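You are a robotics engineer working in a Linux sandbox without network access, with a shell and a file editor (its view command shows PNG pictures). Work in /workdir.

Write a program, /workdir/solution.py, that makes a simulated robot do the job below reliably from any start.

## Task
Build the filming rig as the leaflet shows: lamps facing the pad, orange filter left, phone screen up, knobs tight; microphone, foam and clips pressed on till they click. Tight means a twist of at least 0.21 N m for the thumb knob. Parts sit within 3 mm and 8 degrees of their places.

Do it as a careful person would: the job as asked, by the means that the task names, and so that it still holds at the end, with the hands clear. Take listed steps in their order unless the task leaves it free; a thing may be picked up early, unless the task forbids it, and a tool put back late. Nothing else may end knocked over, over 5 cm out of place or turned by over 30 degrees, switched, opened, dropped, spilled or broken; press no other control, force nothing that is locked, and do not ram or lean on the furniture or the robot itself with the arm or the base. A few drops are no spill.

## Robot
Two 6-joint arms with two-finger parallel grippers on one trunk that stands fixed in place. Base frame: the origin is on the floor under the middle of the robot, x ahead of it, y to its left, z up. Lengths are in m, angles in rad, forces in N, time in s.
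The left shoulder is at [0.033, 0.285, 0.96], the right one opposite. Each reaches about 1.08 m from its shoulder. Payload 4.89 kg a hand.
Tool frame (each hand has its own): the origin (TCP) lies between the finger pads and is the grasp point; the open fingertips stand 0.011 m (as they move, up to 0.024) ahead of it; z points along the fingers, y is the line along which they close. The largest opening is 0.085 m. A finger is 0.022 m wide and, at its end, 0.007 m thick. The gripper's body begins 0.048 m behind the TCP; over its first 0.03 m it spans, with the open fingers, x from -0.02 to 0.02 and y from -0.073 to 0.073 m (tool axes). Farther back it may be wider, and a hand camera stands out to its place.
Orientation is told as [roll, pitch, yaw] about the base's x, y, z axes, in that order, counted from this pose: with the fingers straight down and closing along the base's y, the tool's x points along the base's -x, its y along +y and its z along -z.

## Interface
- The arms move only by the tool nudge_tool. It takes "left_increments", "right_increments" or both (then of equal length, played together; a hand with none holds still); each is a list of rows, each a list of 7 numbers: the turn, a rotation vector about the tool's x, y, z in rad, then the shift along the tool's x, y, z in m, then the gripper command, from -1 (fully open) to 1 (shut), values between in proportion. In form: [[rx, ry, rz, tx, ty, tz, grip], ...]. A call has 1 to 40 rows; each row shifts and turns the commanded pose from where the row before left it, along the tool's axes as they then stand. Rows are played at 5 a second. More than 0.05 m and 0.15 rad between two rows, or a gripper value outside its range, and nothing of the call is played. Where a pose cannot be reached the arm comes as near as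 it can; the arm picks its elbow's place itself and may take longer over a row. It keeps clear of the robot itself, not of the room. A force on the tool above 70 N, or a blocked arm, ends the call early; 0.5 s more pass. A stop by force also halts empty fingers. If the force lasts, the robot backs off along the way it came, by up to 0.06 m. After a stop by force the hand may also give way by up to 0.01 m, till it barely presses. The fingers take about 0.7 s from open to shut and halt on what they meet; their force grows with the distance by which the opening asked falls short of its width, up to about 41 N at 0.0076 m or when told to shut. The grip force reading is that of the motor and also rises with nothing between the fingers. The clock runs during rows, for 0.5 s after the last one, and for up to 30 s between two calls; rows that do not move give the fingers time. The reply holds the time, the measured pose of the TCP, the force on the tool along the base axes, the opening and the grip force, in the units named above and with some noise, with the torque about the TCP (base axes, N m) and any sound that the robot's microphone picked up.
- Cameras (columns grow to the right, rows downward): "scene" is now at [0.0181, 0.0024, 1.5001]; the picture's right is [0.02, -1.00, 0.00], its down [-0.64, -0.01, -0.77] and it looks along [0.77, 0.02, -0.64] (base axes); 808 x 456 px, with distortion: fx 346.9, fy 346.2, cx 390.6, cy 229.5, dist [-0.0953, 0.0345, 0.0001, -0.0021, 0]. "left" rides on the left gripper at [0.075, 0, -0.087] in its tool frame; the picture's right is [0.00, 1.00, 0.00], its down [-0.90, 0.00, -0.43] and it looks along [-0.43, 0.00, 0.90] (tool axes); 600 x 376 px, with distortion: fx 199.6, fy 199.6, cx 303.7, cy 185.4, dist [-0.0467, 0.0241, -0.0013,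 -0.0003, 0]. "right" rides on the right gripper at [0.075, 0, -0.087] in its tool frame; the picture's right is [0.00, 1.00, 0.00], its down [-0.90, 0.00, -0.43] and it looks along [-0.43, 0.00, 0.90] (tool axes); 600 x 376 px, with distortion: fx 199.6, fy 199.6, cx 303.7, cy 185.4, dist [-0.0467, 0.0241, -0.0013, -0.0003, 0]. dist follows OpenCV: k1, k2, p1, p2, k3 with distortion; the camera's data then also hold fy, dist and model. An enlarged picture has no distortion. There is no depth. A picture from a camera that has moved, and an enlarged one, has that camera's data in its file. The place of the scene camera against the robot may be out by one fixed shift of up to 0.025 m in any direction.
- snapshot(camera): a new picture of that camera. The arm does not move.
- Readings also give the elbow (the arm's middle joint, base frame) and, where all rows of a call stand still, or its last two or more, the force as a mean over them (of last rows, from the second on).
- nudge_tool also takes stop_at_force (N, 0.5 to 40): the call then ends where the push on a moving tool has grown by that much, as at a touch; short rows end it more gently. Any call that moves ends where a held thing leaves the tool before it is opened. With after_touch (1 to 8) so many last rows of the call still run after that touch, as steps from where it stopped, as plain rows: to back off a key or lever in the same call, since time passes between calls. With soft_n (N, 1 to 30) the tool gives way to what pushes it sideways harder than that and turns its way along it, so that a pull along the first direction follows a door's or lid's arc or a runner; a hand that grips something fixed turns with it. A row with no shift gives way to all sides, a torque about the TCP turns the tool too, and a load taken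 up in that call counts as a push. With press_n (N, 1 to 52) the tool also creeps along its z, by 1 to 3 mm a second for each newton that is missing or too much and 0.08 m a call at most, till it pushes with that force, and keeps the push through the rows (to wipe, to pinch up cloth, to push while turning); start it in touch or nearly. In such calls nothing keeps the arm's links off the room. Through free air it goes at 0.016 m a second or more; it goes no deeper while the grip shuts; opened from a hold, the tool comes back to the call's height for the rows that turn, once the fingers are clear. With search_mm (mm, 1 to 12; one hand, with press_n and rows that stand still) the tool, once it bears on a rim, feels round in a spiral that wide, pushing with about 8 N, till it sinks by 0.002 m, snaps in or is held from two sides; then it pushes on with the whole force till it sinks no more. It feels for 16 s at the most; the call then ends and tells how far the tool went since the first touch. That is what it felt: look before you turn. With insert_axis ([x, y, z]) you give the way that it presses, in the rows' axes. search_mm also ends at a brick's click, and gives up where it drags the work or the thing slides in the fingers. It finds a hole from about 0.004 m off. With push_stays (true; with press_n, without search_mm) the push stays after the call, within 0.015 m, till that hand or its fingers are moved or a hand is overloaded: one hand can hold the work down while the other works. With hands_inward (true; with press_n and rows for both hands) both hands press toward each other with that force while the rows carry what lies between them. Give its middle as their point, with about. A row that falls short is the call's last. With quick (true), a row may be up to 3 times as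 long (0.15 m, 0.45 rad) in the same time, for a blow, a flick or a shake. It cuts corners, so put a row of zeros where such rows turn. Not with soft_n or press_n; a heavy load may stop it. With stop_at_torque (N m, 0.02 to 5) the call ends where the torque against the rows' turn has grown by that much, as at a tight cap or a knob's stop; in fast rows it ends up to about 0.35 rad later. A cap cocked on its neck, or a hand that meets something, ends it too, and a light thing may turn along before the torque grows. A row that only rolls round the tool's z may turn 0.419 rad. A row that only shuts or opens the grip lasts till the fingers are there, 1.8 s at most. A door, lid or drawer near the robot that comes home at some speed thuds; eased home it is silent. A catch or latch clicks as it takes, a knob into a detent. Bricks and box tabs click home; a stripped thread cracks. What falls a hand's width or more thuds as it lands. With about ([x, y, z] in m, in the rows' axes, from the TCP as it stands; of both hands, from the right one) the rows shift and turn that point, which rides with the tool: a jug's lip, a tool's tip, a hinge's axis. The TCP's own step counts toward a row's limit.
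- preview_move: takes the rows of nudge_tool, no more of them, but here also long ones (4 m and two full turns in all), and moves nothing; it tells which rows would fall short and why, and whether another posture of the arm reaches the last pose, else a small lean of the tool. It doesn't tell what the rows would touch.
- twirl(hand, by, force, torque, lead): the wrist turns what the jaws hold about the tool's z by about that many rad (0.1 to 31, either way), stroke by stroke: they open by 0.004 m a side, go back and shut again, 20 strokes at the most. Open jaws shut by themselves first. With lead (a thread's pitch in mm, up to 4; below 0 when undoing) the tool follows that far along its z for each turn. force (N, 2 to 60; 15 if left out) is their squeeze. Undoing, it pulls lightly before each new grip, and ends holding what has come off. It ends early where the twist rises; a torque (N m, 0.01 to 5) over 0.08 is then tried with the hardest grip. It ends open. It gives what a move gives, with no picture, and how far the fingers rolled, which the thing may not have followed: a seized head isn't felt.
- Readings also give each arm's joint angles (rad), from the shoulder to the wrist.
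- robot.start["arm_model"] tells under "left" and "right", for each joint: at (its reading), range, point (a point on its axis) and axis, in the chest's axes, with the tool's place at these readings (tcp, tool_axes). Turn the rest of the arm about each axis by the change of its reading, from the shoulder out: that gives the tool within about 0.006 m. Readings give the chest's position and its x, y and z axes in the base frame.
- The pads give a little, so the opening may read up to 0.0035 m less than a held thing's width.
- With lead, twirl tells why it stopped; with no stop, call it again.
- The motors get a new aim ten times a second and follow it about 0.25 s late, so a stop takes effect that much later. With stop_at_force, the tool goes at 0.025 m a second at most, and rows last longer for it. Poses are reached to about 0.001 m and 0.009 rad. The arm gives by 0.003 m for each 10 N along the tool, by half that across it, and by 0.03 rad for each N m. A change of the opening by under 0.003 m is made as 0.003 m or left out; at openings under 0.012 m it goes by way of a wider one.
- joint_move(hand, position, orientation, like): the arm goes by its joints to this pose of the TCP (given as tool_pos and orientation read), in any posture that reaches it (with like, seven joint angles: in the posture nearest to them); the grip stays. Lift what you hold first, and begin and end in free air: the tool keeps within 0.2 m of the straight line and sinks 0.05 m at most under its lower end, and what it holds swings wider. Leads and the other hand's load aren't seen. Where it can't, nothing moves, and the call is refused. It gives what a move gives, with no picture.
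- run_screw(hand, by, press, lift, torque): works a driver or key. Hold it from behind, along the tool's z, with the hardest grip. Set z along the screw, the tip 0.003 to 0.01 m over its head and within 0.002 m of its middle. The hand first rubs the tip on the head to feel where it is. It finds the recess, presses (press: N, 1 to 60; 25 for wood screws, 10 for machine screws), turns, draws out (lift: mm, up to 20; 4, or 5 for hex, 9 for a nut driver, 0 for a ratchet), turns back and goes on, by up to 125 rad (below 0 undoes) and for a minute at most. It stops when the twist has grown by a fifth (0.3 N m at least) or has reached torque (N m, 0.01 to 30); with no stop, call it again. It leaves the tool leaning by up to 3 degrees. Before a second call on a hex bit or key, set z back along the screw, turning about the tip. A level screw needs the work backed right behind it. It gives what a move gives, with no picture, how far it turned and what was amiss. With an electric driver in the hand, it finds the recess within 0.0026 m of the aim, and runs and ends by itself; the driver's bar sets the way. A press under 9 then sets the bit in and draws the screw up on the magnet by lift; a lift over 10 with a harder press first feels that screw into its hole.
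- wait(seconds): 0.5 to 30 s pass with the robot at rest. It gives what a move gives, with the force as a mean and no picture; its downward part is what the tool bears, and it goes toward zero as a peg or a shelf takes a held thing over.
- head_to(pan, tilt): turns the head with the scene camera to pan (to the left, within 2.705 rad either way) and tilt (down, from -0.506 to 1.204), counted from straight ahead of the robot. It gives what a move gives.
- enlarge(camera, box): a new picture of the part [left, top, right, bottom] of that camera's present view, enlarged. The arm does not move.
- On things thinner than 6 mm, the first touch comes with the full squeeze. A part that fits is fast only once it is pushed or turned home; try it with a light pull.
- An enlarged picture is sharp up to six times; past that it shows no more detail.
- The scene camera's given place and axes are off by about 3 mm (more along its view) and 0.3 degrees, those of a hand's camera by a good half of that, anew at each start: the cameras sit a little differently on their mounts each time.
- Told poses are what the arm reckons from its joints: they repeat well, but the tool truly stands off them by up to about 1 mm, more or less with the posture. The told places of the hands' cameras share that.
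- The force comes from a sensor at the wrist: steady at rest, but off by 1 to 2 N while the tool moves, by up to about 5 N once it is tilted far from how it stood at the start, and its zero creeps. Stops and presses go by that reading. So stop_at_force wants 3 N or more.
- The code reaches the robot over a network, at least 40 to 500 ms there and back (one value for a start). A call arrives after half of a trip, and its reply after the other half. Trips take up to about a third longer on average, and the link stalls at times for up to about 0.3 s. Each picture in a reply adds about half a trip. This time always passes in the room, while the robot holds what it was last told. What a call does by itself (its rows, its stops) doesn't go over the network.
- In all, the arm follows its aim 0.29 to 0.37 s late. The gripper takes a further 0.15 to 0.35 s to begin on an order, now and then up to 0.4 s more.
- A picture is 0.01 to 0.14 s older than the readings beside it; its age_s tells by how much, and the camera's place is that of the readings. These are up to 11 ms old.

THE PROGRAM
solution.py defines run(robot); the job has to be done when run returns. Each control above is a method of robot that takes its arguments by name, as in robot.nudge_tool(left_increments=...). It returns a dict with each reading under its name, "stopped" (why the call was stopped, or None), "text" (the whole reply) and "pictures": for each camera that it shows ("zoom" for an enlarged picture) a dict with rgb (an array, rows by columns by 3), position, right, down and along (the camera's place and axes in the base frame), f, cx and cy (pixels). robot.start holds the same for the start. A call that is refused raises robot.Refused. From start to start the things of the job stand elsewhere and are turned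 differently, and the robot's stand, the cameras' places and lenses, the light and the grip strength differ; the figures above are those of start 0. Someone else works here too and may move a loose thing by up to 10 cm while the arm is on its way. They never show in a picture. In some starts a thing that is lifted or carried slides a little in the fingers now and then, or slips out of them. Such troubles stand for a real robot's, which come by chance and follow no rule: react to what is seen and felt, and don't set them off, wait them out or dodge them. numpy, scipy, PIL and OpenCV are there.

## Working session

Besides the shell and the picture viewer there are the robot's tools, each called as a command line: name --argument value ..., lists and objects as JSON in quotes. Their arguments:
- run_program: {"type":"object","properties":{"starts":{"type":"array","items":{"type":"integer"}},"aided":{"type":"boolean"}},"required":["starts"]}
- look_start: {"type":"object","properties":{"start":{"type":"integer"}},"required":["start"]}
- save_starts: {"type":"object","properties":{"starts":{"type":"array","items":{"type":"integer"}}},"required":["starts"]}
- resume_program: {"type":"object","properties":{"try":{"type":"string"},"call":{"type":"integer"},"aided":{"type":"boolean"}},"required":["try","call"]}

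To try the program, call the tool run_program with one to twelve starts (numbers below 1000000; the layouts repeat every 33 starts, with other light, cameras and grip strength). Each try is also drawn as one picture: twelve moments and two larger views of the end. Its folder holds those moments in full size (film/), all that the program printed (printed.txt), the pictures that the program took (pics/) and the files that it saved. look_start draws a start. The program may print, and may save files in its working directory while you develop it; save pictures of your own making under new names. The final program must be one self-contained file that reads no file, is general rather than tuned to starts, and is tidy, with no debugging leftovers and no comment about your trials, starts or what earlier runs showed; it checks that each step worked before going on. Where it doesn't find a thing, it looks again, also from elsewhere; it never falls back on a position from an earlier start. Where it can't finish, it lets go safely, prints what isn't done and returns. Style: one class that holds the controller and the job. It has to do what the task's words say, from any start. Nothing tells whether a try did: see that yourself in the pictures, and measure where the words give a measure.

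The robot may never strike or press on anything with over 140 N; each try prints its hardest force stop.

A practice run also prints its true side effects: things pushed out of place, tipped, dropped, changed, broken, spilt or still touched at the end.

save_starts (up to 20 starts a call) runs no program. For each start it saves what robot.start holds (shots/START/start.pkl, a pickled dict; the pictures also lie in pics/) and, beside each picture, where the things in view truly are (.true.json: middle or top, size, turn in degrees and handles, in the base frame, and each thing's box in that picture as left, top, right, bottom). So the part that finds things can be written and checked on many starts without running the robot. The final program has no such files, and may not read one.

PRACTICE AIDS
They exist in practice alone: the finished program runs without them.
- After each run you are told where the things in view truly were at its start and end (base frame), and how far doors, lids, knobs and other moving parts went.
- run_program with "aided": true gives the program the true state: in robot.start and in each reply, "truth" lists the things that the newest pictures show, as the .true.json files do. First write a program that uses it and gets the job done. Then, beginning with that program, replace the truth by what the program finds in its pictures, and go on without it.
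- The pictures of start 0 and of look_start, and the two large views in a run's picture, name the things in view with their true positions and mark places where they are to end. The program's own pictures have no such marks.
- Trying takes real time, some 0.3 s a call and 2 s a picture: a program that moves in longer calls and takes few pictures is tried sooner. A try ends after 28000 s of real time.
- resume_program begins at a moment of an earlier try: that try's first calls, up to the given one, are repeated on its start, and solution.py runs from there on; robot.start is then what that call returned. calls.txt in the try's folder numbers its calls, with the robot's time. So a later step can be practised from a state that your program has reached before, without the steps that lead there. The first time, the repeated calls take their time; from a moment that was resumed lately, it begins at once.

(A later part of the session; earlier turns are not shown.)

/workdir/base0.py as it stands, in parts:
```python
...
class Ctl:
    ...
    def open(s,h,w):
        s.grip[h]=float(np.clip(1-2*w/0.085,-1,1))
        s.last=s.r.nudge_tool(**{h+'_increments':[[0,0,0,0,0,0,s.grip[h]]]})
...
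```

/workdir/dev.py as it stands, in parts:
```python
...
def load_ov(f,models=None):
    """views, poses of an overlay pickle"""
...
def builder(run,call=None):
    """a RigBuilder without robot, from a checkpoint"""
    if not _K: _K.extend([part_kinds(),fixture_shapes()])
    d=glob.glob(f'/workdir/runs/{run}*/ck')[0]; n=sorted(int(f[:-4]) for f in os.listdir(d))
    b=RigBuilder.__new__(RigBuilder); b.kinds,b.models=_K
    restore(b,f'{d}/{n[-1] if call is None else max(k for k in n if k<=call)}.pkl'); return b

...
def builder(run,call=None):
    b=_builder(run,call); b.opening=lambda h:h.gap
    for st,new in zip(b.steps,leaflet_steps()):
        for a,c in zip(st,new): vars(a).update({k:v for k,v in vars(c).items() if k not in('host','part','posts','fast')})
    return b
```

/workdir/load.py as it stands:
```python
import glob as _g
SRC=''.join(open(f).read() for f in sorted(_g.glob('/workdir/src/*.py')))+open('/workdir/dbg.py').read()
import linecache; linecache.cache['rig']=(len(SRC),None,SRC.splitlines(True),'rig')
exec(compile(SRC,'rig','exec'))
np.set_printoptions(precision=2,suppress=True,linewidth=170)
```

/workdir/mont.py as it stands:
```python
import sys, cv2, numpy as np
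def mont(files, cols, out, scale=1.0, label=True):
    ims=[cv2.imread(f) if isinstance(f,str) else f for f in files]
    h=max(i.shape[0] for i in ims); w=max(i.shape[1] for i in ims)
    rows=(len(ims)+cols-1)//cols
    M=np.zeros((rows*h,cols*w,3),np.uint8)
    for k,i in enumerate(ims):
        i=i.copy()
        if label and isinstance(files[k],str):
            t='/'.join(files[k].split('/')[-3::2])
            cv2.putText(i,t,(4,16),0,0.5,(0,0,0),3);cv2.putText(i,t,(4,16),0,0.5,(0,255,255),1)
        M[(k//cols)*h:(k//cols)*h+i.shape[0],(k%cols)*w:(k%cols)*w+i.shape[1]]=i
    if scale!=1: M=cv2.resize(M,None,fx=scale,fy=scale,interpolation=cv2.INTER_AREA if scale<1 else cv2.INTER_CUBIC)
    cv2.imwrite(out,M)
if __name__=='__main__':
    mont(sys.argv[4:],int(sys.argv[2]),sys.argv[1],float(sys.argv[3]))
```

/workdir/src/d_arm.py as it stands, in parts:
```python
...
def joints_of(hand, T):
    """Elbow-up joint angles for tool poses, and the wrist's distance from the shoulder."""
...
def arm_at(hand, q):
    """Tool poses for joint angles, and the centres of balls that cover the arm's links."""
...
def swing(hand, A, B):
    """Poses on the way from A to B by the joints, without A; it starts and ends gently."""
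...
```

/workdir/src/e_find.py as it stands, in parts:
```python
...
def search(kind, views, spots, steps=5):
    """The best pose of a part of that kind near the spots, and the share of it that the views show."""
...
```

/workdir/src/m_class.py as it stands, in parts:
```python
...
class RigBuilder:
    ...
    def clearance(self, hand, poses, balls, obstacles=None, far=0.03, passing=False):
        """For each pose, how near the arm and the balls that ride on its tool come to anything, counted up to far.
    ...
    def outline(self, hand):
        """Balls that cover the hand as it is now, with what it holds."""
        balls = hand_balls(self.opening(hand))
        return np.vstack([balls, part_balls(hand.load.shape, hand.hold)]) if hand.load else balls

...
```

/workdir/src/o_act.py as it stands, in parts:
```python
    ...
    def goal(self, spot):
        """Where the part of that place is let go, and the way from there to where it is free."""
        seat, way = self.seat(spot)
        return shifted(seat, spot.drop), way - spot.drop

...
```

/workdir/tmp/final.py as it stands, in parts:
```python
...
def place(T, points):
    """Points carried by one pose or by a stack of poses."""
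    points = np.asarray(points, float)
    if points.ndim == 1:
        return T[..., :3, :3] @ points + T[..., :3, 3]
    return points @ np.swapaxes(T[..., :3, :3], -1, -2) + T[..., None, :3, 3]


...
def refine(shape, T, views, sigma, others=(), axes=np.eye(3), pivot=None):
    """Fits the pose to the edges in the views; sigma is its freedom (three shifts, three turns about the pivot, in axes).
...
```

```bash
cd /workdir; export OMP_NUM_THREADS=1 PYTHONPATH=.:$PYTHONPATH; cat > tmp/t.py <<'E'
from dev import *
b=builder('027_start13',35)
h=b.hands['left']
print('wall',b.wall,'middle',b.middle,'aim',h.aim[:3,3],h.aim[:3,2],joints_of('left',h.aim))
balls=b.outline(h); goal=PARKED['left']
print(arm_at('left',joints_of('left',h.aim)[0])[1][:,1].max()+LINK_RADIUS,(place(h.aim,balls[:,:3])[:,1]+balls[:,3]).max())
print('room here',1000*b.clearance(h,h.aim[None],balls,passing=True),'goal',1000*b.clearance(h,goal[None],balls,passing=True))
print(1000*b.clearance(h,swing('left',h.aim,goal),balls,passing=True))
print(1000*b.clearance(h,swing('left',h.aim,OVERHEAD['left']),balls,passing=True))
E
python tmp/t.py; awk '$1>=706' logs/027_start8.log | grep -v "settle\|play.* {} " | cut -c1-200 | grep -v RESULT | head -120
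```

```text
wall 0.5801094238594731 middle [ 0.79 -0.03  0.74] aim [0.95 0.45 1.04] [ 0.17  0.17 -0.97] (array([-0.14,  0.98,  0.43,  1.61,  1.42, -0.14]), np.float64(0.7982337802003301))
0.6213993699853242 0.5140500326776093
room here [-11.29] goal [-5.29]
[-19.   -26.47 -33.82 -41.02 -47.85 -53.96 -58.89 -62.18 -63.48 -62.62 -59.68 -54.93 -48.84 -41.9  -34.55 -27.13 -19.8  -12.56  -5.29]
[ 1.4  14.95 30.   30.   30.   30.   30.   30.   30.   30.   30.   30.   30.  ]
 707  1820    play right 18 {'stop_at_force': 6} miss [-0.1  0.1 10. ] [-0.1  0.2 -0. ] F [-1.7  1.   0.2] open 56.0 stopped=stopped in row 13 (right hand): FORCE
 707  1820 IN short 2.0 off [ 0.1 -0.1  2. ] r [ 0.  -0.2 -0. ] F [-1.7  1.   0.2]
 710  1824 ==== checkpoint clip real 1085 cpu 154 MB 373
 715  1843 inspect clip support 0.95 of [0.92 0.95] [0.86 0.86] d [ 0.1 -0.4 -3.2] r [-2.9  4.4  0.3] at [845. 306. 754.] up [-0.09  0.    1.  ] low 744.1
 715  1843 PLAN left clip 0.63 left True tilt [5.25 0.17] w 71.00
 718  1848 pick clip left gap 85.0 support 0.71 d [0.2 0.2 0. ] r [ 0.  -0.1  0. ]
 722  1857    play left 14 {'stop_at_force': 7} miss [ 0.2  0.3 -0.1] [0.1 0.  0. ] F [ 0.1 -2.   0.9] open 84.8 
 724  1862    play left 9 {'stop_at_force': 20} miss [ 0.1 -0.6  0. ] [0.1 0.  0. ] F [ 0.1 -1.7  0.5] open 70.8 
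 725  1862 hold [0.91 0.61 0.6  0.6  0.89 0.91 0.83] d [-1.4 -0.1 -1.9] r [-0.  -6.   0.2] open 70.8 1 SLID
 729  1875   peek spread 0.37
 729  1875 host bridge 2 support 0.95 d [2.81 0.64 0.83] r [-0.1  -0.04  0.05] lean [-0.2   0.15]
 731  1877 hold [0.98 0.98] d [ 0.8  0.1 -1. ] r [-0.   0.1 -0.1] open 70.8 4 
 733  1884    play left 23 {'stop_at_force': 6} miss [0.1 0.  7.3] [ 0.2 -0.1  0.1] F [-1.1 -1.3  1.7] open 70.8 stopped=stopped in row 20 (left hand): FORCE
 733  1884 IN short -0.7 off [-0.2  0.  -0.7] r [-0.1  0.2  0.1] F [-1.1 -1.3  1.7]
 735  1888    play left 19 {'stop_at_force': 24} miss [ 0.8 -0.2 15.1] [ 0.2 -0.3  0.1] F [-1.9 -1.4 -0.6] open 71.6 stopped=stopped in row 16 (left hand): FORCE
 735  1888 PUSHED 24 [-1.9 -1.4 -0.6]
 741  1900    play left 26 {'stop_at_force': 5} miss [-0.2  0.2 17.8] [-0.  -0.2  0.2] F [-0.8 -1.5  2.2] open 0.0 stopped=stopped in row 14 (left hand): FORCE
 742  1904    play left 22 {'stop_at_force': 28} miss [ 0.4 -0.2 19.7] [-0.2 -0.1  0.2] F [-1.  -1.7  3.6] open 0.0 stopped=stopped in row 18 (left hand): FORCE
 742  1904 PUSHED 28 [-1.  -1.7  3.6]
 743  1906 PRESSED left clip 2.93
 747  1914    play left 26 {'stop_at_force': 5} miss [ 0.1 -0.6 15.7] [ 0.2 -0.   0.2] F [-0.3 -1.7  2. ] open 0.0 stopped=stopped in row 15 (left hand): FORCE
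 748  1918    play left 26 {'stop_at_force': 34} miss [ 0.4 -0.2 23.8] [ 0.2 -0.1  0.2] F [-0.3 -2.1  4.1] open 0.0 stopped=stopped in row 21 (left hand): FORCE
 748  1918 PUSHED 34 [-0.3 -2.1  4.1]
 749  1920 PRESSED left clip 0.71
 753  1928    play left 26 {'stop_at_force': 5} miss [-0.4  0.2 15.7] [ 0.1 -0.1  0.1] F [-0.4 -1.6  2.1] open 0.0 stopped=stopped in row 15 (left hand): FORCE
 754  1933    play left 31 {'stop_at_force': 40} miss [ 1.2 -0.4 27.5] [-0.2 -0.2  0.1] F [-0.9 -1.5  4.8] open 0.0 stopped=stopped in row 25 (left hand): FORCE
 754  1933 PUSHED 40 [-0.9 -1.5  4.8]
 755  1934 PRESSED left clip 0.21
 756  1936 TROUBLE it gives no click
 756  1936 ==== checkpoint clip real 1143 cpu 159 MB 373
 760  1944 inspect clip support 0.99 of [0.99] [0.9] d [ 2.9  2.  -0.6] r [-0.3  0.1  0.1] at [793. 149. 912.] up [-0.    0.01  1.  ] low 903.1
 763  1951    play left 26 {'stop_at_force': 5} miss [ 0.4 -0.1 16.1] [-0.  -0.  -0.1] F [-0.2 -1.5  2. ] open 0.0 stopped=stopped in row 15 (left hand): FORCE
 764  1955    play left 22 {'stop_at_force': 28} miss [ 0.5 -0.4 19.6] [-0.2 -0.4 -0.1] F [-0.3 -1.4  4.3] open 0.0 stopped=stopped in row 18 (left hand): FORCE
 764  1955 PUSHED 28 [-0.3 -1.4  4.3]
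 765  1957 PRESSED left clip 1.05
 769  1965    play left 25 {'stop_at_force': 5} miss [ 0.4  0.  15.5] [ 0.2  0.2 -0.1] F [-0.6 -1.8  2.3] open 0.0 stopped=stopped in row 15 (left hand): FORCE
 770  1969    play left 26 {'stop_at_force': 34} miss [ 0.4 -0.3 23.8] [-0.1 -0.2 -0.1] F [-0.4 -1.3  4.3] open 0.0 stopped=stopped in row 21 (left hand): FORCE
 770  1969 PUSHED 34 [-0.4 -1.3  4.3]
 771  1971 PRESSED left clip 0.51
 775  1979    play left 26 {'stop_at_force': 5} miss [ 0.4 -0.3 15.5] [-0.1  0.2 -0.1] F [ 0.  -1.6  2. ] open 0.0 stopped=stopped in row 15 (left hand): FORCE
 776  1984    play left 31 {'stop_at_force': 40} miss [ 1.2 -0.1 28.1] [-0.4 -0.2 -0.1] F [-0.2 -1.3  4. ] open 0.0 stopped=stopped in row 25 (left hand): FORCE
 776  1984 PUSHED 40 [-0.2 -1.3  4. ]
 777  1986 PRESSED left clip 0.61
 778  1987 TROUBLE it gives no click
 778  1987 ==== checkpoint clip real 1172 cpu 161 MB 373
 782  1995 inspect clip support 0.96 of [0.96] [0.88] d [ 0.9 -0.3 -0.5] r [0.3 0.3 0.1] at [794. 149. 913.] up [-0.  0.  1.] low 903.5
 782  1995 PLAN left clip 0.45 left True tilt [0.15 0.25] w 71.00
 785  1999 pick clip left gap 85.0 support 1.00 d [-0.5 -0.1 -0.1] r [-0.1  0.  -0.1]
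 787  2005    play left 14 {'stop_at_force': 7} miss [0.  0.2 0. ] [-0.  -0.  -0.1] F [ 0.  -1.6  0.7] open 85.2 
 789  2010    play left 12 {'stop_at_force': 20} miss [-0.4  0.5 -0.3] [ 0.1  0.  -0.1] F [ 0.  -1.6  0.3] open 70.8 
 790  2010 hold [0.98 0.98] d [-1.6  0.1 -1.2] r [ 0.   0.1 -0. ] open 70.8 1 
 794  2017   peek spread 0.35
 794  2017 host bridge 2 support 0.94 d [ 0.14  0.19 -0.44] r [-0.08 -0.06  0.02] lean [-0.26  0.23]
 796  2019 hold [0.98 0.98] d [-0.2  0.   0.2] r [ 0.1 -0.1  0.1] open 70.8 4 
 802  2032    play left 23 {'stop_at_force': 6} miss [ 0.2  0.3 10.5] [-0.2  0.   0.1] F [ 0.  -1.5  1.7] open 70.8 stopped=stopped in row 17 (left hand): FORCE
 802  2032 IN short 2.4 off [-0.3 -0.1  2.4] r [ 0.1 -0.1  0. ] F [ 0.  -1.5  1.7]
 804  2037    play left 19 {'stop_at_force': 24} miss [ 0.7 -0.1 15.1] [ 0.  -0.1  0.1] F [-0.3 -1.6  3.9] open 70.8 stopped=stopped in row 16 (left hand): FORCE
 804  2037 PUSHED 24 [-0.3 -1.6  3.9]
 810  2049    play left 26 {'stop_at_force': 5} miss [-0.2  0.1 15.2] [-0.   0.   0.3] F [ 0.  -1.6  1.5] open 0.0 stopped=stopped in row 16 (left hand): FORCE
 811  2053    play left 22 {'stop_at_force': 28} miss [ 0.8 -0.3 19.4] [-0.2 -0.5  0.3] F [-0.3 -1.2  4.2] open 0.0 stopped=stopped in row 18 (left hand): FORCE
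 811  2053 PUSHED 28 [-0.3 -1.2  4.2]
 812  2054 PRESSED left clip 0.02
 816  2062    play left 25 {'stop_at_force': 5} miss [ 0.  -0.1 16. ] [ 0.1  0.1 -0.1] F [-0.1 -1.7  1.7] open 0.0 stopped=stopped in row 14 (left hand): FORCE
 817  2067    play left 26 {'stop_at_force': 34} miss [ 0.5 -0.5 23.8] [-0.1 -0.4 -0.1] F [-0.9 -1.7  3.7] open 0.0 stopped=stopped in row 21 (left hand): FORCE
 817  2067 PUSHED 34 [-0.9 -1.7  3.7]
 818  2068 PRESSED left clip 0.95
 822  2076    play left 26 {'stop_at_force': 5} miss [ 0.2  0.7 16. ] [ 0.2 -0.  -0.1] F [ 0.  -1.4  1.7] open 0.0 stopped=stopped in row 15 (left hand): FORCE
 823  2082    play left 31 {'stop_at_force': 40} miss [ 0.8 -0.2 28.3] [-0.1 -0.5 -0.1] F [-0.1 -1.1  3.2] open 0.0 stopped=stopped in row 25 (left hand): FORCE
 823  2082 PUSHED 40 [-0.1 -1.1  3.2]
 824  2083 PRESSED left clip 1.15
 825  2085 TROUBLE it gives no click
 825  2085 ==== checkpoint clip real 1225 cpu 166 MB 373
 857  2152 rig [0.63 0.61] d [ 0.2 -1.  -1.7] r [-0.   0.3  0.1]
 861  2191 base 0.65 d [ 2.4 -1.2  0. ] r [-0.  -0.   0.6] at [766. 105. 761.] up [ 0. -0.  1.] low 740.9
 868  2212   recheck clip 0.77 0.67 d [2.1 0.6 0.1] r [0.2 0.  0.1]
 868  2212   recheck clip 0.78 0.74 d [0.3 0.1 0. ] r [-0.   0.1 -0.1]
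 872  2225 inspect clip support 0.98 of [0.98] [0.92] d [ 1.4 -1.  -1.2] r [0.1 0.1 0.3] at [791. 146. 911.] up [-0.  0.  1.] low 902.2
 875  2232    play left 26 {'stop_at_force': 5} miss [ 0.5 -0.1 17.4] [0.2 0.2 0.2] F [-0.3 -1.8  1.7] open 0.0 stopped=stopped in row 14 (left hand): FORCE
 876  2236    play left 22 {'stop_at_force': 28} miss [-0.7 -0.9 19.4] [ 0.2 -0.4  0.1] F [-0.1 -1.6  3.6] open 0.0 stopped=stopped in row 18 (left hand): FORCE
 876  2236 PUSHED 28 [-0.1 -1.6  3.6]
 877  2237    HEARD ['heard: snap']
 877  2237 PRESSED left clip 2.20
 879  2239 ==== checkpoint clip real 1346 cpu 222 MB 439
 884  2256 inspect clip support 0.99 of [0.96 0.99] [0.92 0.96] d [-2.9  0.8 -0.8] r [ 0.4  0.3 -0. ] at [824. -82. 756.] up [ 0.01 -0.    1.  ] low 747.0
 884  2256 PLAN right clip 0.42 right True tilt [0.54 0.35] w 71.00
 887  2265 pick clip right gap 85.0 support 0.93 d [ 2.1 -0.8 -0.2] r [-0.   0.  -0.1]
 889  2270    play right 14 {'stop_at_force': 7} miss [ 0.2 -0.2 -0. ] [0.2 0.1 0.1] F [-1.   0.8 -0.4] open 85.2 
 891  2275    play right 9 {'stop_at_force': 20} miss [-0.2 -0.3 -0.3] [0.2 0.1 0.1] F [-1.7  0.9 -0.8] open 70.8 
 892  2275 hold [0.98 0.73 0.73 0.76 0.98 0.58 0.74] d [-2.6  0.1  0.2] r [-0.5  2.5  0.1] open 70.8 1 SLID
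 896  2286   peek spread 0.35
 896  2286 host bridge 2 support 0.95 d [-3.8  -1.01 -1.43] r [-0.01 -0.02 -0.19] lean [-0.27  0.25]
 898  2288 hold [0.99 0.99] d [ 1.3 -0.1  0.7] r [ 0.1 -0.8 -0.2] open 70.8 4 
 900  2294    play right 23 {'stop_at_force': 6} miss [-0.3  0.2 10. ] [0.1 0.  0.1] F [-1.5  0.8  0.5] open 70.8 stopped=stopped in row 18 (right hand): FORCE
 900  2294 IN short 2.0 off [-0.1  0.2  2. ] r [ 0.1 -0.   0.1] F [-1.5  0.8  0.5]
 902  2299    HEARD ['heard: snap']
 902  2299    play right 19 {'stop_at_force': 24} miss [-0.6  0.3 15.1] [ 0.4 -0.3  0.1] F [-1.   0.7  1.2] open 70.8 stopped=stopped in row 17 (right hand): FORCE heard=snap
 902  2299 PUSHED 24 [-1.   0.7  1.2]
 906  2304 ==== checkpoint end real 1381 cpu 226 MB 439
 911  2320 base 0.72 d [ 1.1  0.9 -0. ] r [ 0.   0.  -0.5] at [766. 105. 761.] up [ 0.01 -0.    1.  ] low 740.3
 919  2349 ==== checkpoint end real 1404 cpu 233 MB 439
```

```bash
cd /workdir; ls runs/027_start8/ov | grep "^0[789]" | grep jpg | tr '\n' ' '; python mont.py tmp/m.png 3 1.0 runs/027_start8/ov/0760_inspect?.jpg runs/027_start8/ov/0782_inspect?.jpg runs/027_start8/ov/0872_inspect?.jpg runs/027_start8/ov/0729_host?.jpg runs/027_start8/ov/0731_hold0.jpg; grep -n '"clip"\|"bridge"\|"phone"' -A7 src/b_shapes.py | head -60; grep "RESULT phone\|RESULT left clip\|RESULT right clip" logs/027_start8.log
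```

```text
0710_result0.jpg 0715_inspect0.jpg 0715_inspect1.jpg 0718_pick0.jpg 0725_hold0.jpg 0729_host0.jpg 0729_host1.jpg 0731_hold0.jpg 0760_inspect0.jpg 0760_inspect1.jpg 0782_inspect0.jpg 0782_inspect1.jpg 0785_pick0.jpg 0790_hold0.jpg 0794_host0.jpg 0794_host1.jpg 0796_hold0.jpg 0861_base0.jpg 0861_base1.jpg 0861_result0.jpg 0861_result1.jpg 0868_result0.jpg 0868_result1.jpg 0868_result2.jpg 0868_survey0.jpg 0868_survey1.jpg 0868_survey10.jpg 0868_survey11.jpg 0868_survey12.jpg 0868_survey13.jpg 0868_survey14.jpg 0868_survey2.jpg 0868_survey3.jpg 0868_survey4.jpg 0868_survey5.jpg 0868_survey6.jpg 0868_survey7.jpg 0868_survey8.jpg 0868_survey9.jpg 0872_inspect0.jpg 0872_inspect1.jpg 0879_result0.jpg 0884_inspect0.jpg 0884_inspect1.jpg 0887_pick0.jpg 0892_hold0.jpg 0896_host0.jpg 0896_host1.jpg 0898_hold0.jpg 0906_result0.jpg 0911_base0.jpg 0911_base1.jpg 0911_result0.jpg 0911_result1.jpg 0917_result0.jpg 0917_result1.jpg 0917_result2.jpg 57:        "bridge": make_shape(bridge, bridge_marks, 3),
58-        "knob": make_shape([lathe([(8, 0), (8, 6.5)], "dark"), lathe([(15.9, 6.5), (15.9, 18.5)], "dark")],
59-                           [disc(4.2, 18.5, Z, "hole")]),
60:        "phone": make_shape([box(both(62.5), both(28), (0, 9), "steel", 2.5, True)],
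61-                            [panel(both(59.8), both(25.6), 9, Z, "black")], 3),
62:        "clip": make_shape([box(both(8), both(35.5), (14.2, 18), "yellow")]
63-                           + [box(both(8), span(32.3 * s, 35.5 * s), (0, 14.2), "yellow") for s in sides]),
64-    }
65-
66-
67-def fixture_shapes():
68-    """The parts of a hand that its camera sees, and what else stands on the table."""
69-    outline = [(s * (5.95 + 5 * np.cos(a)), 6 + 5 * np.sin(a)) for s in (-1, 1) for a in np.radians([0, 30, 60, 90])]
 710  1824 RESULT phone 1 0.97 [ 0.24 -0.23  0.57] 0.1 deg
 868  2212 RESULT phone 2 0.79 [-0.9  -0.11 -1.34] 0.3 deg
 879  2239 RESULT left clip 1 0.90 [-1.66 -1.68 -0.14] 0.4 deg
 906  2304 RESULT right clip 1 0.99 [ 0.18  0.03 -0.22] 0.4 deg
 917  2338 RESULT phone 2 0.82 [0.3  0.47 0.99] 0.2 deg
 917  2338 RESULT left clip 2 0.94 [ 1.96 -0.34  3.35] 0.3 deg
 917  2338 RESULT right clip 2 0.88 [1.79 0.13 2.66] 0.4 deg
```

View /workdir/tmp/m.png

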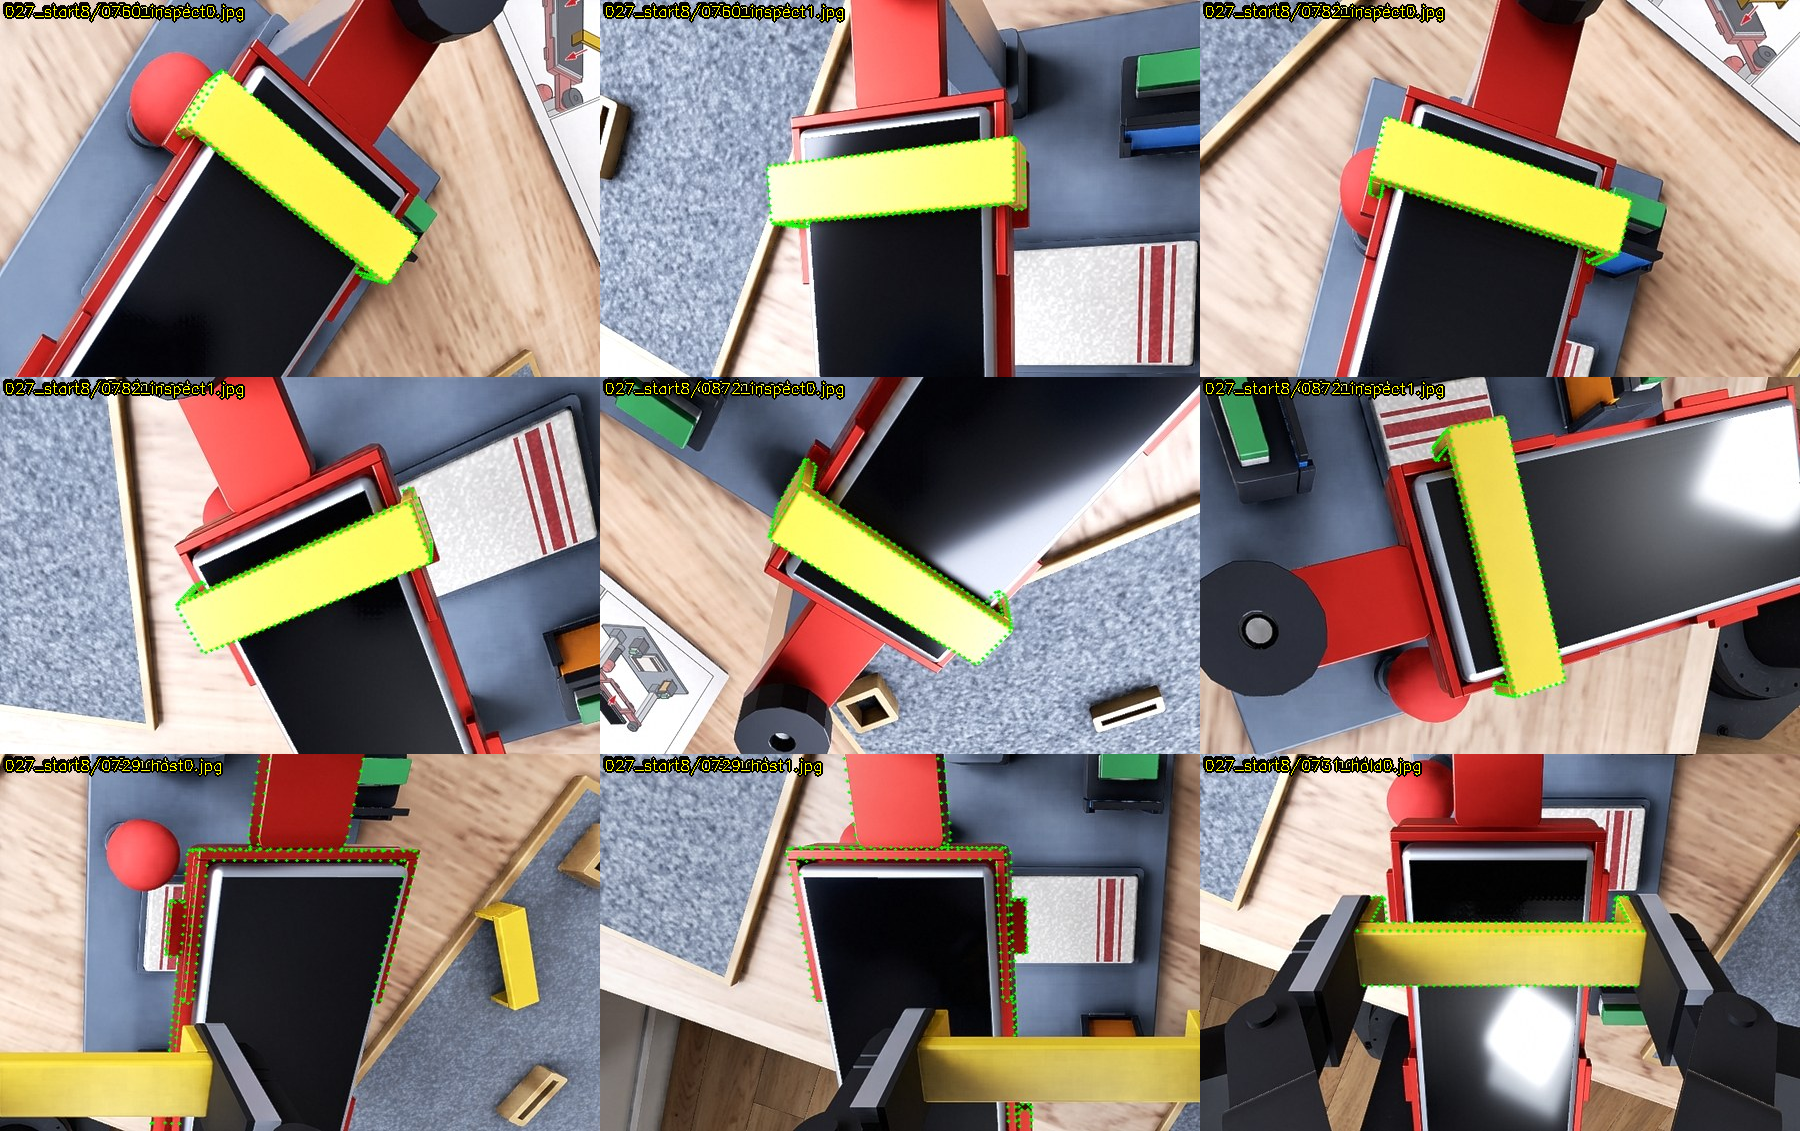

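```bash
cd /workdir; cat > tmp/t.py <<'E'
import glob,re
for f in sorted(glob.glob('logs/02[2-7]_start*.log')):
    on=False; out=''
    for l in open(f):
        if ' PLAN ' in l:
            on=' clip' in l
            if on: out+='\n  %s %s|'%(f[5:-4],l.split()[0])+' '.join(l.split()[3:5]+l.split()[6:7])+re.search(r'tilt.*?\]',l)[0][4:]
        if not on: continue
        if ' IN ' in l: out+=' IN'+('s' if 'searched' in l else '')+re.search(r'off (\[.*?\]) r (\[.*?\])',l).expand(r'\1\2')
        if 'HEARD' in l: out+=' SNAP'
        if 'PUSHED' in l: out+=' P'+l.split()[3]
        if ' RESULT ' in l and 'clip' in l: out+=' => '+l.split('clip')[1].strip(); on=False
    print(re.sub(r' +',' ',out),end='')
E
python tmp/t.py; sed -n 25,57p src/b_shapes.py
```

```text
 022_start0 696|left clip right [16.04 14.81] IN[-0.1 -0.9 9.7][-0. 0.2 -0.1] INs[-0.1 -3.4 1.6][ 0.1 -0.5 0.3] SNAP P24 => 1 0.94 [ 1.47 -0.17 -0.7 ] 1.1 deg
 022_start0 732|right clip left [45.04 15. ]
 022_start0 751|right clip right [44.43 44.85] IN[ 0.4 -0. 9. ][-0.4 -0. 0.3] INs[ 0.7 -2.6 1.7][ 0.5 -0.4 0.1] SNAP P24 => 1 0.91 [0.63 0.33 0.26] 1.1 deg
 022_start3 793|right clip left [0.02 0.25] IN[ 0.3 -0.3 1.6][ 0.1 -0.1 0.1] SNAP P24 => 1 1.00 [ 0.12 -0.23 0.27] 0.5 deg
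 022_start3 821|left clip right [6.75 0.26] IN[0.2 0. 0.5][-0.2 -0. 0.2] SNAP P24 => 1 0.98 [0.21 0.26 0.2 ] 0.3 deg
 022_start7 743|left clip right [0.17 0.26] IN[-0.3 0.1 1.3][-0.2 0. 0.2] SNAP P24 => 1 1.00 [0.11 0.06 0.36] 0.4 deg
 022_start7 779|right clip left [0.38 0.27] IN[0.4 0.5 1.8][-0.1 0. 0.2] SNAP P24 => 1 0.97 [-0.27 0.02 -0.39] 0.5 deg
 024_start11 667|left clip left [6.4 0.06] IN[-0. -0.5 1.7][-0.1 0.1 -0.1] SNAP P24 => 1 0.95 [-0.19 0.01 0.46] 0.2 deg
 024_start11 697|right clip right [0.13 0.05] IN[-0.3 0.2 1.7][-0.1 -0. 0.1] SNAP P24 => 1 0.97 [0.21 0.27 0.33] 0.7 deg
 024_start26 893|left clip left [14.77 14.9 ] IN[0.3 0.1 3.5][-0.1 -0.1 0.1] P24
 024_start26 978|left clip left [29.84 30.03] IN[-0.1 -0.7 2. ][-0. 0.2 0.1] SNAP P24 => 1 1.00 [-1.03 -0.01 0.5 ] 0.6 deg
 024_start26 1010|right clip left [29.91 30.03] IN[-0.2 -0.7 3.4][-0.1 0.1 -0.2] SNAP P24 => 1 1.00 [-0.3 -0.01 0.35] 0.8 deg
 024_start3 769|right clip left [1.19 0.54] IN[ 1. 0. -0.1][-0.2 -0.4 -0.1] SNAP P24 => 1 1.00 [ 0.38 -0.07 0.28] 0.4 deg
 024_start3 796|left clip right [6.71 0.51] IN[-0.3 -0. 1.6][ 0.1 -0. 0. ] SNAP P24 => 1 0.99 [0.37 0.34 0.59] 0.4 deg
 026_start1 705|left clip left [15.18 15.41]
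 026_start1 730|right clip right [29.52 29.58] IN[-1. -0.3 0.8][-0.1 0.1 0. ] SNAP P24 => 1 0.98 [-0.2 0.13 0.07] 0.2 deg
 026_start1 760|left clip left [14.75 15.37] IN[ 0.5 -0.2 2.2][-0.3 -0.2 -0.3] SNAP P24 => 1 0.99 [-0.5 0.02 0.78] 1.2 deg
 026_start12 1008|left clip left [5.34 0.16] IN[ 0.1 -0.4 2.4][-0.2 0.3 -0.2] SNAP P24 => 1 0.99 [ 0.28 -0.14 0.16] 0.7 deg
 026_start12 1038|right clip left [14.8 15.08] IN[-0.5 0.5 1.7][0. 0.1 0.2] SNAP P24 => 1 1.00 [ 0.04 0.03 -0.21] 0.9 deg
 026_start2 670|right clip left [7.04 0.5 ] IN[0.1 0.7 1.1][ 0.1 0. -0.2] SNAP P24 => 1 1.00 [ 1.1 -0.34 -0.08] 0.4 deg
 026_start2 705|left clip left [16.1 14.62] IN[0. 0.3 2. ][ 0. -0. -0.2] SNAP P24 => 1 0.79 [-0.53 -0.12 0.01] 0.2 deg
 026_start4 668|right clip left [0.27 0.46] IN[-0.1 0.9 1.3][0.2 0.2 0. ] SNAP P24 => 1 1.00 [ 1.02 -0.02 0.3 ] 0.5 deg
 026_start4 698|left clip left [0.31 0.43] => 2 0.68 [0.39 0.01 0.19] 0.4 deg
 026_start5 817|left clip left [0.57 0.51] IN[-0.5 0.1 0.8][ 0.1 0.1 -0.1] SNAP P24 => 1 1.00 [ 0.31 0.17 -0.16] 0.5 deg
 026_start5 844|right clip left [15.08 15.31] IN[-0.7 -0.1 2.1][-0. 0. -0.1] SNAP P24 => 1 1.00 [ 0.6 -0.03 0.49] 0.7 deg
 027_start10 652|right clip left [0.18 0.07] IN[-0.1 0.2 1. ][-0. 0.2 0.2] SNAP P24 => 1 0.99 [ 0.15 -0.13 0.08] 0.2 deg
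 027_start10 682|left clip right [0.18 0.06] IN[0.3 0.1 1.6][ 0. -0.3 0.1] SNAP P24 => 1 0.97 [ 0.47 0.27 -0.25] 0.7 deg
 027_start14 737|right clip left [14.8 14.65] IN[-0.2 -0.8 1.7][-0.2 -0. -0.2] P24 SNAP P28 => 1 0.87 [ 2.34 -0.05 0.25] 1.2 deg
 027_start14 782|left clip right [29.66 60.31] IN[-0.7 -0. 2.3][ 0. 0.5 -0.1] SNAP P24 => 1 0.75 [-1.15 0.29 -0.05] 0.5 deg
 027_start16 740|right clip right [0.21 0.2 ] IN[0.1 0.7 0.5][-0.3 -0.1 0.2] SNAP P24 => 1 1.00 [ 0.27 -0.26 -0.22] 0.2 deg
 027_start16 773|left clip left [0.63 0.18] IN[-0.1 0.2 1.2][ 0.1 -0.1 0.1] SNAP P24 => 1 1.00 [-0.05 0.23 0.23] 0.4 deg
 027_start45 879|left clip left [3.42 0.15] IN[-0.2 -0.9 0.5][ 0.2 0. -0.2] SNAP P24 => 1 0.99 [ 0.34 -1.5 -0.6 ] 1.0 deg
 027_start45 913|right clip left [14.82 15.03] IN[0.1 0.7 1.5][-0.1 0.1 0.2] SNAP P24 => 1 0.99 [ 0.01 -0.56 -0.42] 1.2 deg
 027_start6 771|left clip left [0.41 0.45] IN[-0.3 -0.3 1.9][0. 0. 0.1] SNAP P24 => 1 1.00 [0.23 0.38 0.29] 0.8 deg
 027_start6 807|right clip right [0.24 0.4 ] IN[ 0.5 -0.2 0.9][ 0.1 -0.2 -0.2] SNAP P24 => 1 1.00 [-0.42 -0.19 -0.13] 0.6 deg
 027_start8 715|left clip left [5.25 0.17] IN[-0.2 0. -0.7][-0.1 0.2 0.1] P24 P28 P34 P40 P28 P34 P40
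 027_start8 782|left clip left [0.15 0.25] IN[-0.3 -0.1 2.4][ 0.1 -0.1 0. ] P24 P28 P34 P40 P28 SNAP => 1 0.90 [-1.66 -1.68 -0.14] 0.4 deg
 027_start8 884|right clip right [0.54 0.35] IN[-0.1 0.2 2. ][ 0.1 -0. 0.1] SNAP P24 => 1 0.99 [ 0.18 0.03 -0.22] 0.4 deg
 027_start9 651|right clip left [0.1 0.23] IN[ 0.9 -0.1 0.9][ 0. -0.1 0. ] SNAP P24 => 1 0.95 [ 1.25 -0.4 -0.25] 0.8 deg
 027_start9 682|left clip right [0.43 0.14] IN[1. 0.4 2. ][ 0.1 -0.1 -0.2] SNAP P24 => 1 0.74 [-0.01 0.21 0.11] 0.4 deg    lamp += [box((10, 16.3), span(18.1 * s, 19.85 * s), (12, 49), "dark") for s in sides]
    lamp += [box((14.3, 16.3), span(15.1 * s, 18.1 * s), (12, 46), "dark") for s in sides]
    lamp_marks = [panel((-12.1, 0.05), both(14), 49, Z, "hole"), panel(10, both(15.2), (14.7, 46.3), X, "white")]

    bridge = [box(span(56 * s, 65 * s), both(31.4), (0, 7.5), "red") for s in sides]
    for s in sides:
        bridge += [box(span(65 * s, 124.4 * s), both(13), (0, 7.5), "red", 3),
                   box(both(56), span(21 * s, 31.4 * s), (0, 7.5), "red"),
                   box(span(63.2 * s, 65.9 * s), both(31.4), (7.5, 12.3), "red")]
        for t in sides:
            bridge += [box(span(18.1 * s, 63.2 * s), span(28.7 * t, 31.4 * t), (7.5, 12.3), "red"),
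                       box(span(31 * s, 49 * s), span(31.4 * t, 35.9 * t), (0, 3.3), "red")]
    bridge_marks = [disc(4.6, z, n, "hole", (SOCKET_AT[0] * s, 0)) for s in sides for z, n in ((7.5, Z), (0, -Z))]

    def gel(tone):
        return make_shape([box(both(1.55), both(17.45), (0, 42.6), tone), box(both(1.55), both(17.45), (42.6, 52), "black")])

    return {
        "base": make_shape(base, base_marks, 3),
        "pad": make_shape([box(both(29.1), both(55.2), (0, 13), "white", 2.5, True)],
                          [panel(both(27), span(a * s, b * s), 13, Z, "red")
                           for s in sides for a, b in ((30.1, 31.8), (35, 40.9), (44, 45.9))], 3),
        "microphone": make_shape([lathe([(5, 0), (6, 1), (6, 15)], "steel"), lathe([(8.9, 15), (8.9, 70)], "black"),
                                  lathe([(7.1, 70), (7.1, 85.8), (5.4, 87.6)], "steel")]),
        "foam": make_shape([lathe([(15, 0), (15, 24), (12, 30), (6, 34)], "red")], [disc(9, 0, -Z, "red"), disc(7.2, 1.5, -Z, "hole")]),
        "lamp": make_shape(lamp, lamp_marks),
        "battery": make_shape([box(both(5.4), both(13.35), (0, 31.2), "white"),
                               box(both(5.4), both(13.35), (31.2, 37.8), "green")]),
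        "orange filter": gel("orange"),
        "blue filter": gel("blue"),
        "upright": make_shape([box(both(9.85), both(9.85), (0, 149.7), "steel"),
                               lathe([(4, 149.7), (4, 170.6), (3, 171.6)], "steel")], pitch=3),
        "bridge": make_shape(bridge, bridge_marks, 3),
```

```bash
cd /workdir; export OMP_NUM_THREADS=1 PYTHONPATH=.:$PYTHONPATH; cat > tmp/t.py <<'E'
from dev import *
for run,call,tag in (('027_start8',760,'inspect'),('027_start8',782,'inspect'),('027_start8',872,'inspect'),('027_start8',879,'result'),('027_start8',906,'result')):
    b=builder(run,call+10 if tag=='result' else call)
    V,(Tc,)=load_ov('runs/%s/ov/%04d_%s.pkl'%(run,call,tag),b.models)
    br=next(t for t in b.things if t.kind.name=='bridge'); ph=next(t for t in b.things if t.kind.name=='phone'); cs=b.kinds['clip'].shape
    Tb,s=refine(br.shape,br.pose,V,[.002,.002,.002,.01,.01,.01],[(cs,Tc),(ph.shape,ph.pose)]+[(t.shape,t.pose) for t in b.things if t.kind.name=='knob'])
    Tp,sp=refine(ph.shape,Tb@inv(br.pose)@ph.pose,V,[.002,.002,.002,.02,.02,.02],[(cs,Tc),(br.shape,Tb)])
    R=inv(Tb)@Tc; P=inv(Tb)@Tp
    print(call,'%.2f'%s,'bridge moved',(1000*(Tb-br.pose)[:3,3]),'clip',1000*R[:3,3],np.degrees(R[2,:2]),np.degrees(R[0,1]),'phone %.2f'%sp,1000*P[:3,3],np.degrees(P[2,:2]))
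E
python tmp/t.py; awk '$1>=796 && $1<=806' logs/027_start8.log | cut -c1-170;  awk '$1>=731 && $1<=737' logs/027_start8.log | cut -c1-170
```

```text
760 0.97 bridge moved [ 0.5   0.19 -1.18] clip [-43.68  -0.06   3.57] [-0.17  0.19] -0.20213749475852277 phone 0.96 [ 0.8  -0.12  7.12] [-0.14  0.1 ]
782 0.96 bridge moved [ 0.53 -0.32 -1.31] clip [-44.51   0.13   3.83] [-0.1  -0.23] -0.12752155201467946 phone 0.80 [-0.43 -0.71  5.67] [ 0.6  -0.53]
872 0.90 bridge moved [-0.27 -1.89 -0.08] clip [-42.47   0.41   1.98] [-0.35 -0.18] -0.22783565720375618 phone 0.92 [ 1.01 -0.36  7.19] [-0.04  0.38]
879 0.98 bridge moved [-1.18 -2.3  -0.75] clip [-39.87  -0.73   3.62] [-0.32 -0.27] -0.1132367356463176 phone 0.87 [-0.61 -1.06  6.07] [-0.1  -0.24]
906 0.87 bridge moved [ 0.01 -0.07 -0.86] clip [39.76 -0.12  3.66] [0.28 0.28] -0.14011381032082068 phone 0.97 [ 1.29 -0.44  7.24] [-0.12  0.03]
 796  2019 hold [0.98 0.98] d [-0.2  0.   0.2] r [ 0.1 -0.1  0.1] open 70.8 4 
 797  2021    play left 4 {} miss [-0.8 -0.1 -0. ] [-0.2  0.   0.1] F [-0.2 -1.6  0.4] open 70.8 
 797  2021    settle [-0.83 -0.19  0.  ]
 798  2023    play left 5 {} miss [ 0.2  0.  -0.1] [-0.2  0.   0.1] F [ 0.  -1.7  0.3] open 70.8 
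 798  2023    settle [0.27 0.01 0.  ]
 799  2024    play left 5 {} miss [ 0.3  0.1 -0.1] [-0.2  0.   0.1] F [-0.2 -1.7  0.6] open 70.8 
 799  2024    settle [0.37 0.01 0.  ]
 800  2026    play left 5 {} miss [ 0.4  0.2 -0. ] [-0.2  0.   0.1] F [-0.1 -1.6  0.4] open 70.8 
 800  2026    settle [0.37 0.11 0.  ]
 801  2028    play left 5 {} miss [-0.3  0.2 -0.4] [-0.2  0.   0.1] F [-0.3 -1.7  0.3] open 70.8 
 801  2028    settle [-0.23  0.11  0.  ]
 802  2032    play left 23 {'stop_at_force': 6} miss [ 0.2  0.3 10.5] [-0.2  0.   0.1] F [ 0.  -1.5  1.7] open 70.8 stopped=stopped in row 17 (left hand): FORCE
 802  2032 IN short 2.4 off [-0.3 -0.1  2.4] r [ 0.1 -0.1  0. ] F [ 0.  -1.5  1.7]
 803  2033    play left 1 {} miss [ 0.2  0.3 -0. ] [-0.2  0.   0.1] F [ 0.1 -1.4  1.2] open 70.8 
 804  2037    play left 19 {'stop_at_force': 24} miss [ 0.7 -0.1 15.1] [ 0.  -0.1  0.1] F [-0.3 -1.6  3.9] open 70.8 stopped=stopped in row 16 (left hand): FORCE
 804  2037 PUSHED 24 [-0.3 -1.6  3.9]
 805  2038    play left 3 {} miss [-0. -0. -0.] [ 0.  0. -0.] F [-0.1 -1.5  3.5] open 70.8 
 806  2040    play left 1 {} miss [-0.  -0.1 -1. ] [ 0.  0. -0.] F [ 0.2 -1.4  0.8] open 85.2 
 731  1877 hold [0.98 0.98] d [ 0.8  0.1 -1. ] r [-0.   0.1 -0.1] open 70.8 4 
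 732  1879    play left 4 {} miss [-0.1 -0.1 -0.3] [ 0.1 -0.2  0.2] F [-0.5 -1.3  0.8] open 70.8 
 732  1879    settle [ 0.02 -0.11  0.  ]
 733  1884    play left 23 {'stop_at_force': 6} miss [0.1 0.  7.3] [ 0.2 -0.1  0.1] F [-1.1 -1.3  1.7] open 70.8 stopped=stopped in row 20 (left hand): FORCE
 733  1884 IN short -0.7 off [-0.2  0.  -0.7] r [-0.1  0.2  0.1] F [-1.1 -1.3  1.7]
 734  1885    play left 1 {} miss [ 0.1  0.  -0. ] [ 0.1 -0.2  0.2] F [-0.9 -1.5  1.1] open 70.8 
 735  1888    play left 19 {'stop_at_force': 24} miss [ 0.8 -0.2 15.1] [ 0.2 -0.3  0.1] F [-1.9 -1.4 -0.6] open 71.6 stopped=stopped in row 16 (left hand): FORCE
 735  1888 PUSHED 24 [-1.9 -1.4 -0.6]
 736  1890    play left 3 {} miss [ 0.  -0.1  0. ] [-0.  0. -0.] F [-2.2 -1.5 -2. ] open 71.6 
 737  1891    play left 1 {} miss [0.  0.1 1.1] [-0.  0. -0.] F [-0.7 -1.3  0.9] open 85.2 
```

```bash
cd /workdir; awk '$1>=128 && $1<=256' logs/027_start16.log | grep -v "settle\|play.* {} \|RESULT" | cut -c1-210 | grep -v "recheck [^l]"; grep "stock\|shares" logs/027_start14.log | head -40 | cut -c1-150; python mont.py tmp/m.png 3 1.0 runs/027_start16/ov/013?_inspect?.jpg runs/027_start16/ov/0138_pick0.jpg runs/027_start16/ov/0149_inspect?.jpg runs/027_start14/ov/0258_inspect0.jpg
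```

```text
 130   340 ==== checkpoint lamp real 305 cpu 62 MB 363
 134   350 inspect lamp support 0.97 of [0.97 0.97] [0.84 0.84] d [-1.1 -0.5  0.3] r [-0.  -0.3 -0.4] at [ 692. -193.  773.] up [-0.  0.  1.] low 748.5
 134   350 PLAN right lamp 0.08 left True tilt [0.27 0.18] w 39.70
 138   369 pick lamp left gap 59.7 support 0.67 d [-1.5 -0.7  0.1] r [-0.  -0.1  0.1]
 141   376    play left 14 {'stop_at_force': 7} miss [0.1 0.2 0.2] [-0.2  0.3 -0.3] F [-0.3  1.1  0.3] open 60.0 
 143   380 TROUBLE the fingers did not close on it
 143   380 ==== checkpoint lamp real 320 cpu 66 MB 363
 149   401 inspect lamp support 0.62 of [0.63 0.64 0.63 0.62 0.69 0.62] [0.   0.   0.   0.   0.   0.27] d [-28.  -30.4   0.4] r [40.  -4.1  9.1] at [ 662. -224.  774.] up [-0.24 -0.6   0.76] low 746.1
 149   401 TROUBLE it is not where it was
 149   401 ==== checkpoint lamp real 340 cpu 77 MB 363
 180   478 rig [0.76 0.74] d [ 2.3 -1.  -1.1] r [ 0.  -0.2 -0.1]
 184   496 base 0.81 d [-0.3 -0.  -0.2] r [-0.  0.  0.] at [765.   8. 761.] up [-0. -0.  1.] low 740.9
 184   496   recheck lamp 0.88 0.64 d [ 1.9 -0.3 -0.1] r [-0.   0.   0.7]
 184   496   shares [0.65 0.16] [0.65 0.16]
 184   496 stock orange filter at [747. 309. 774.] up [0. 0. 1.] low 748.0 d [0. 0. 0.] r [0. 0. 0.]
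 184   496   shares [0.47 0.35] [0.47 0.35]
 184   496 stock blue filter at [ 744. -278.  774.] up [0. 0. 1.] low 748.0 d [0. 0. 0.] r [0. 0. 0.]
 184   496   recheck lamp 0.28 0.00 d [-2.3  1.7  0.1] r [ 0.2 -0.  -0.1]
 184   496   recheck lamp 0.27 0.00 d [-1.8 -1.3  0.1] r [-0.1 -0.1 -0.2]
 184   496   shares [0.73 0.65 0.   0.  ] [-0.27 -0.35  0.    0.  ]
 184   496 stock lamp  
 188   530 inspect lamp support 0.98 of [0.98 0.98] [0.86 0.85] d [ 1.6 -0.2 -0.6] r [-0.2 -0.3  0.4] at [625. 204. 772.] up [-0.   -0.01  1.  ] low 747.3
 188   530 PLAN right lamp 0.08 left True tilt [0.29 0.18] w 39.70
 191   541 pick lamp left gap 59.7 support 0.99 d [0.8 0.3 0. ] r [-0.1  0.1  0.1]
 195   550    play left 14 {'stop_at_force': 7} miss [ 0.   0.2 -0.4] [ 0.2 -0.1 -0.3] F [ 0.6  0.6 -0.2] open 60.3 
 197   555    play left 9 {'stop_at_force': 20} miss [0.2 0.3 0.2] [ 0.2 -0.1 -0.3] F [-0.3  0.6 -1.7] open 39.9 
 198   555 hold [0.97 0.97] d [ 0.4 -0.1  0.1] r [ 0.   0.2 -0.1] open 39.9 1 
 202   563   peek spread 0.42
 202   563 host base 2 support 0.78 d [ 0.98  0.43 -0.73] r [-0.04 -0.01  0.04] lean [0.17 0.05]
 204   567 hold [0.99 0.99] d [ 0.1 -0.  -0.1] r [-0.1  0.  -0.1] open 39.9 4 
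 211   581    play left 13 {'stop_at_force': 4} miss [ 0.3 -0.   4.3] [-0.   0.2  0. ] F [ 0.1 -0.1  0.1] open 39.9 stopped=stopped in row 10 (left hand): FORCE
 211   581 DOWN True off [-0.  26.8  0.4] r [0.2 0.  0. ] F [ 0.1 -0.1  0.1]
 213   588    play left 29 {'stop_at_force': 8} miss [-8.3 -0.4  0.3] [ 0.1  0.1 -0.1] F [-1.5  0.3  0.1] open 39.9 stopped=stopped in row 25 (left hand): FORCE
 213   588 IN short 0.4 off [0.4 0.4 0.3] r [ 0.1 -0.1 -0.1] F [-1.5  0.3  0.1]
 216   592 ==== checkpoint lamp real 464 cpu 119 MB 378
 216   592 TROUBLE its part can't be found
 216   592 ==== checkpoint lamp real 464 cpu 119 MB 378
 248   663 rig [0.77 0.73] d [-1.4  1.9 -0.3] r [ 0.  -0.2 -0.2]
 252   686 base 0.83 d [0.1 0.1 0.1] r [-0.   0.   0.3] at [765.   8. 761.] up [ 0. -0.  1.] low 740.4
 252   686   shares [0.59] [0.59]
 252   686 stock orange filter at [747. 309. 774.] up [0. 0. 1.] low 748.0 d [0. 0. 0.] r [0. 0. 0.]
 252   686   shares [0.73] [0.73]
 252   686 stock lamp at [ 662. -246.  772.] up [0. 0. 1.] low 747.8 
  38    86   shares [0.82] [0.82]
  38    86 stock bridge at [876. 439. 762.] up [0.05 0.02 1.  ] low 748.7 
  38    86   shares [0.66] [0.66]
  38    86 stock phone at [ 780. -336.  768.] up [-0.    0.15  0.99] low 759.6 
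  38    86   shares [0.96] [0.96]
  38    86 stock pad at [929. 360. 755.] up [ 0. -0.  1.] low 748.5 
  38    86   shares [0.58 0.65] [0.58 0.65]
  38    86 stock orange filter at [684. 292. 774.] up [0. 0. 1.] low 748.0 d [-120.7  -53.2    0. ] r [  0.   -0.  -90.4]
  38    86   shares [0.53 0.36] [0.53 0.36]
  38    86 stock blue filter at [ 791. -229.  774.] up [ 0. -0.  1.] low 748.0 d [0. 0. 0.] r [0. 0. 0.]
  38    86   shares [0.62] [0.62]
  38    86 stock upright at [ 946. -143.  834.] up [0. 0. 1.] low 748.0 d [0. 0. 0.] r [0. 0. 0.]
  38    86   shares [0.86] [0.86]
  38    86 stock clip at [ 725. -222.  763.] up [-0.  0.  1.] low 753.8 
  38    86   shares [0.66] [0.66]
  38    86 stock clip at [668. 256. 756.] up [1. 0. 0.] low 748.0 
  38    86   shares [1.1] [1.1]
  38    86 stock foam at [ 940. -190.  765.] up [-0.  0.  1.] low 748.1 
  38    86   shares [1.01] [1.01]
  38    86 stock battery at [658. 351. 745.] up [ 1.  0. -0.] low 740.0 
  38    86   shares [0.83] [0.83]
  38    86 stock battery at [ 894. -416.  745.] up [ 1. -0.  0.] low 740.1 
  38    86   shares [0.65] [0.65]
  38    86 stock lamp at [736. 290. 773.] up [0. 0. 1.] low 748.1 
  38    86   shares [0.49] [0.49]
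  38    86 stock lamp at [ 679. -202.  772.] up [-0.  0.  1.] low 748.0 
  38    86   shares [0.95] [0.95]
  38    86 stock knob at [ 825. -151.  757.] up [-0. -0.  1.] low 748.1 
  38    86   shares [0.73] [0.73]
  38    86 stock knob at [874. 273. 757.] up [0. 0. 1.] low 748.0 
 294   733   shares [0.41 0.18 0.  ] [ 0.41 -0.82  0.  ]
 294   733 stock orange filter at [806. 346. 774.] up [-0.  0.  1.] low 748.1 
 294   733   shares [0.57 0.39] [0.57 0.39]
 294   733 stock blue filter at [ 791. -229.  774.] up [ 0. -0.  1.] low 748.0 d [0. 0. 0.] r [0. 0. 0.]
 294   733   shares [0.58 0.47] [0.58 0.47]
 294   733 stock clip at [668. 256. 756.] up [1. 0. 0.] low 748.0 d [0. 0. 0.] r [0. 0. 0.]
```

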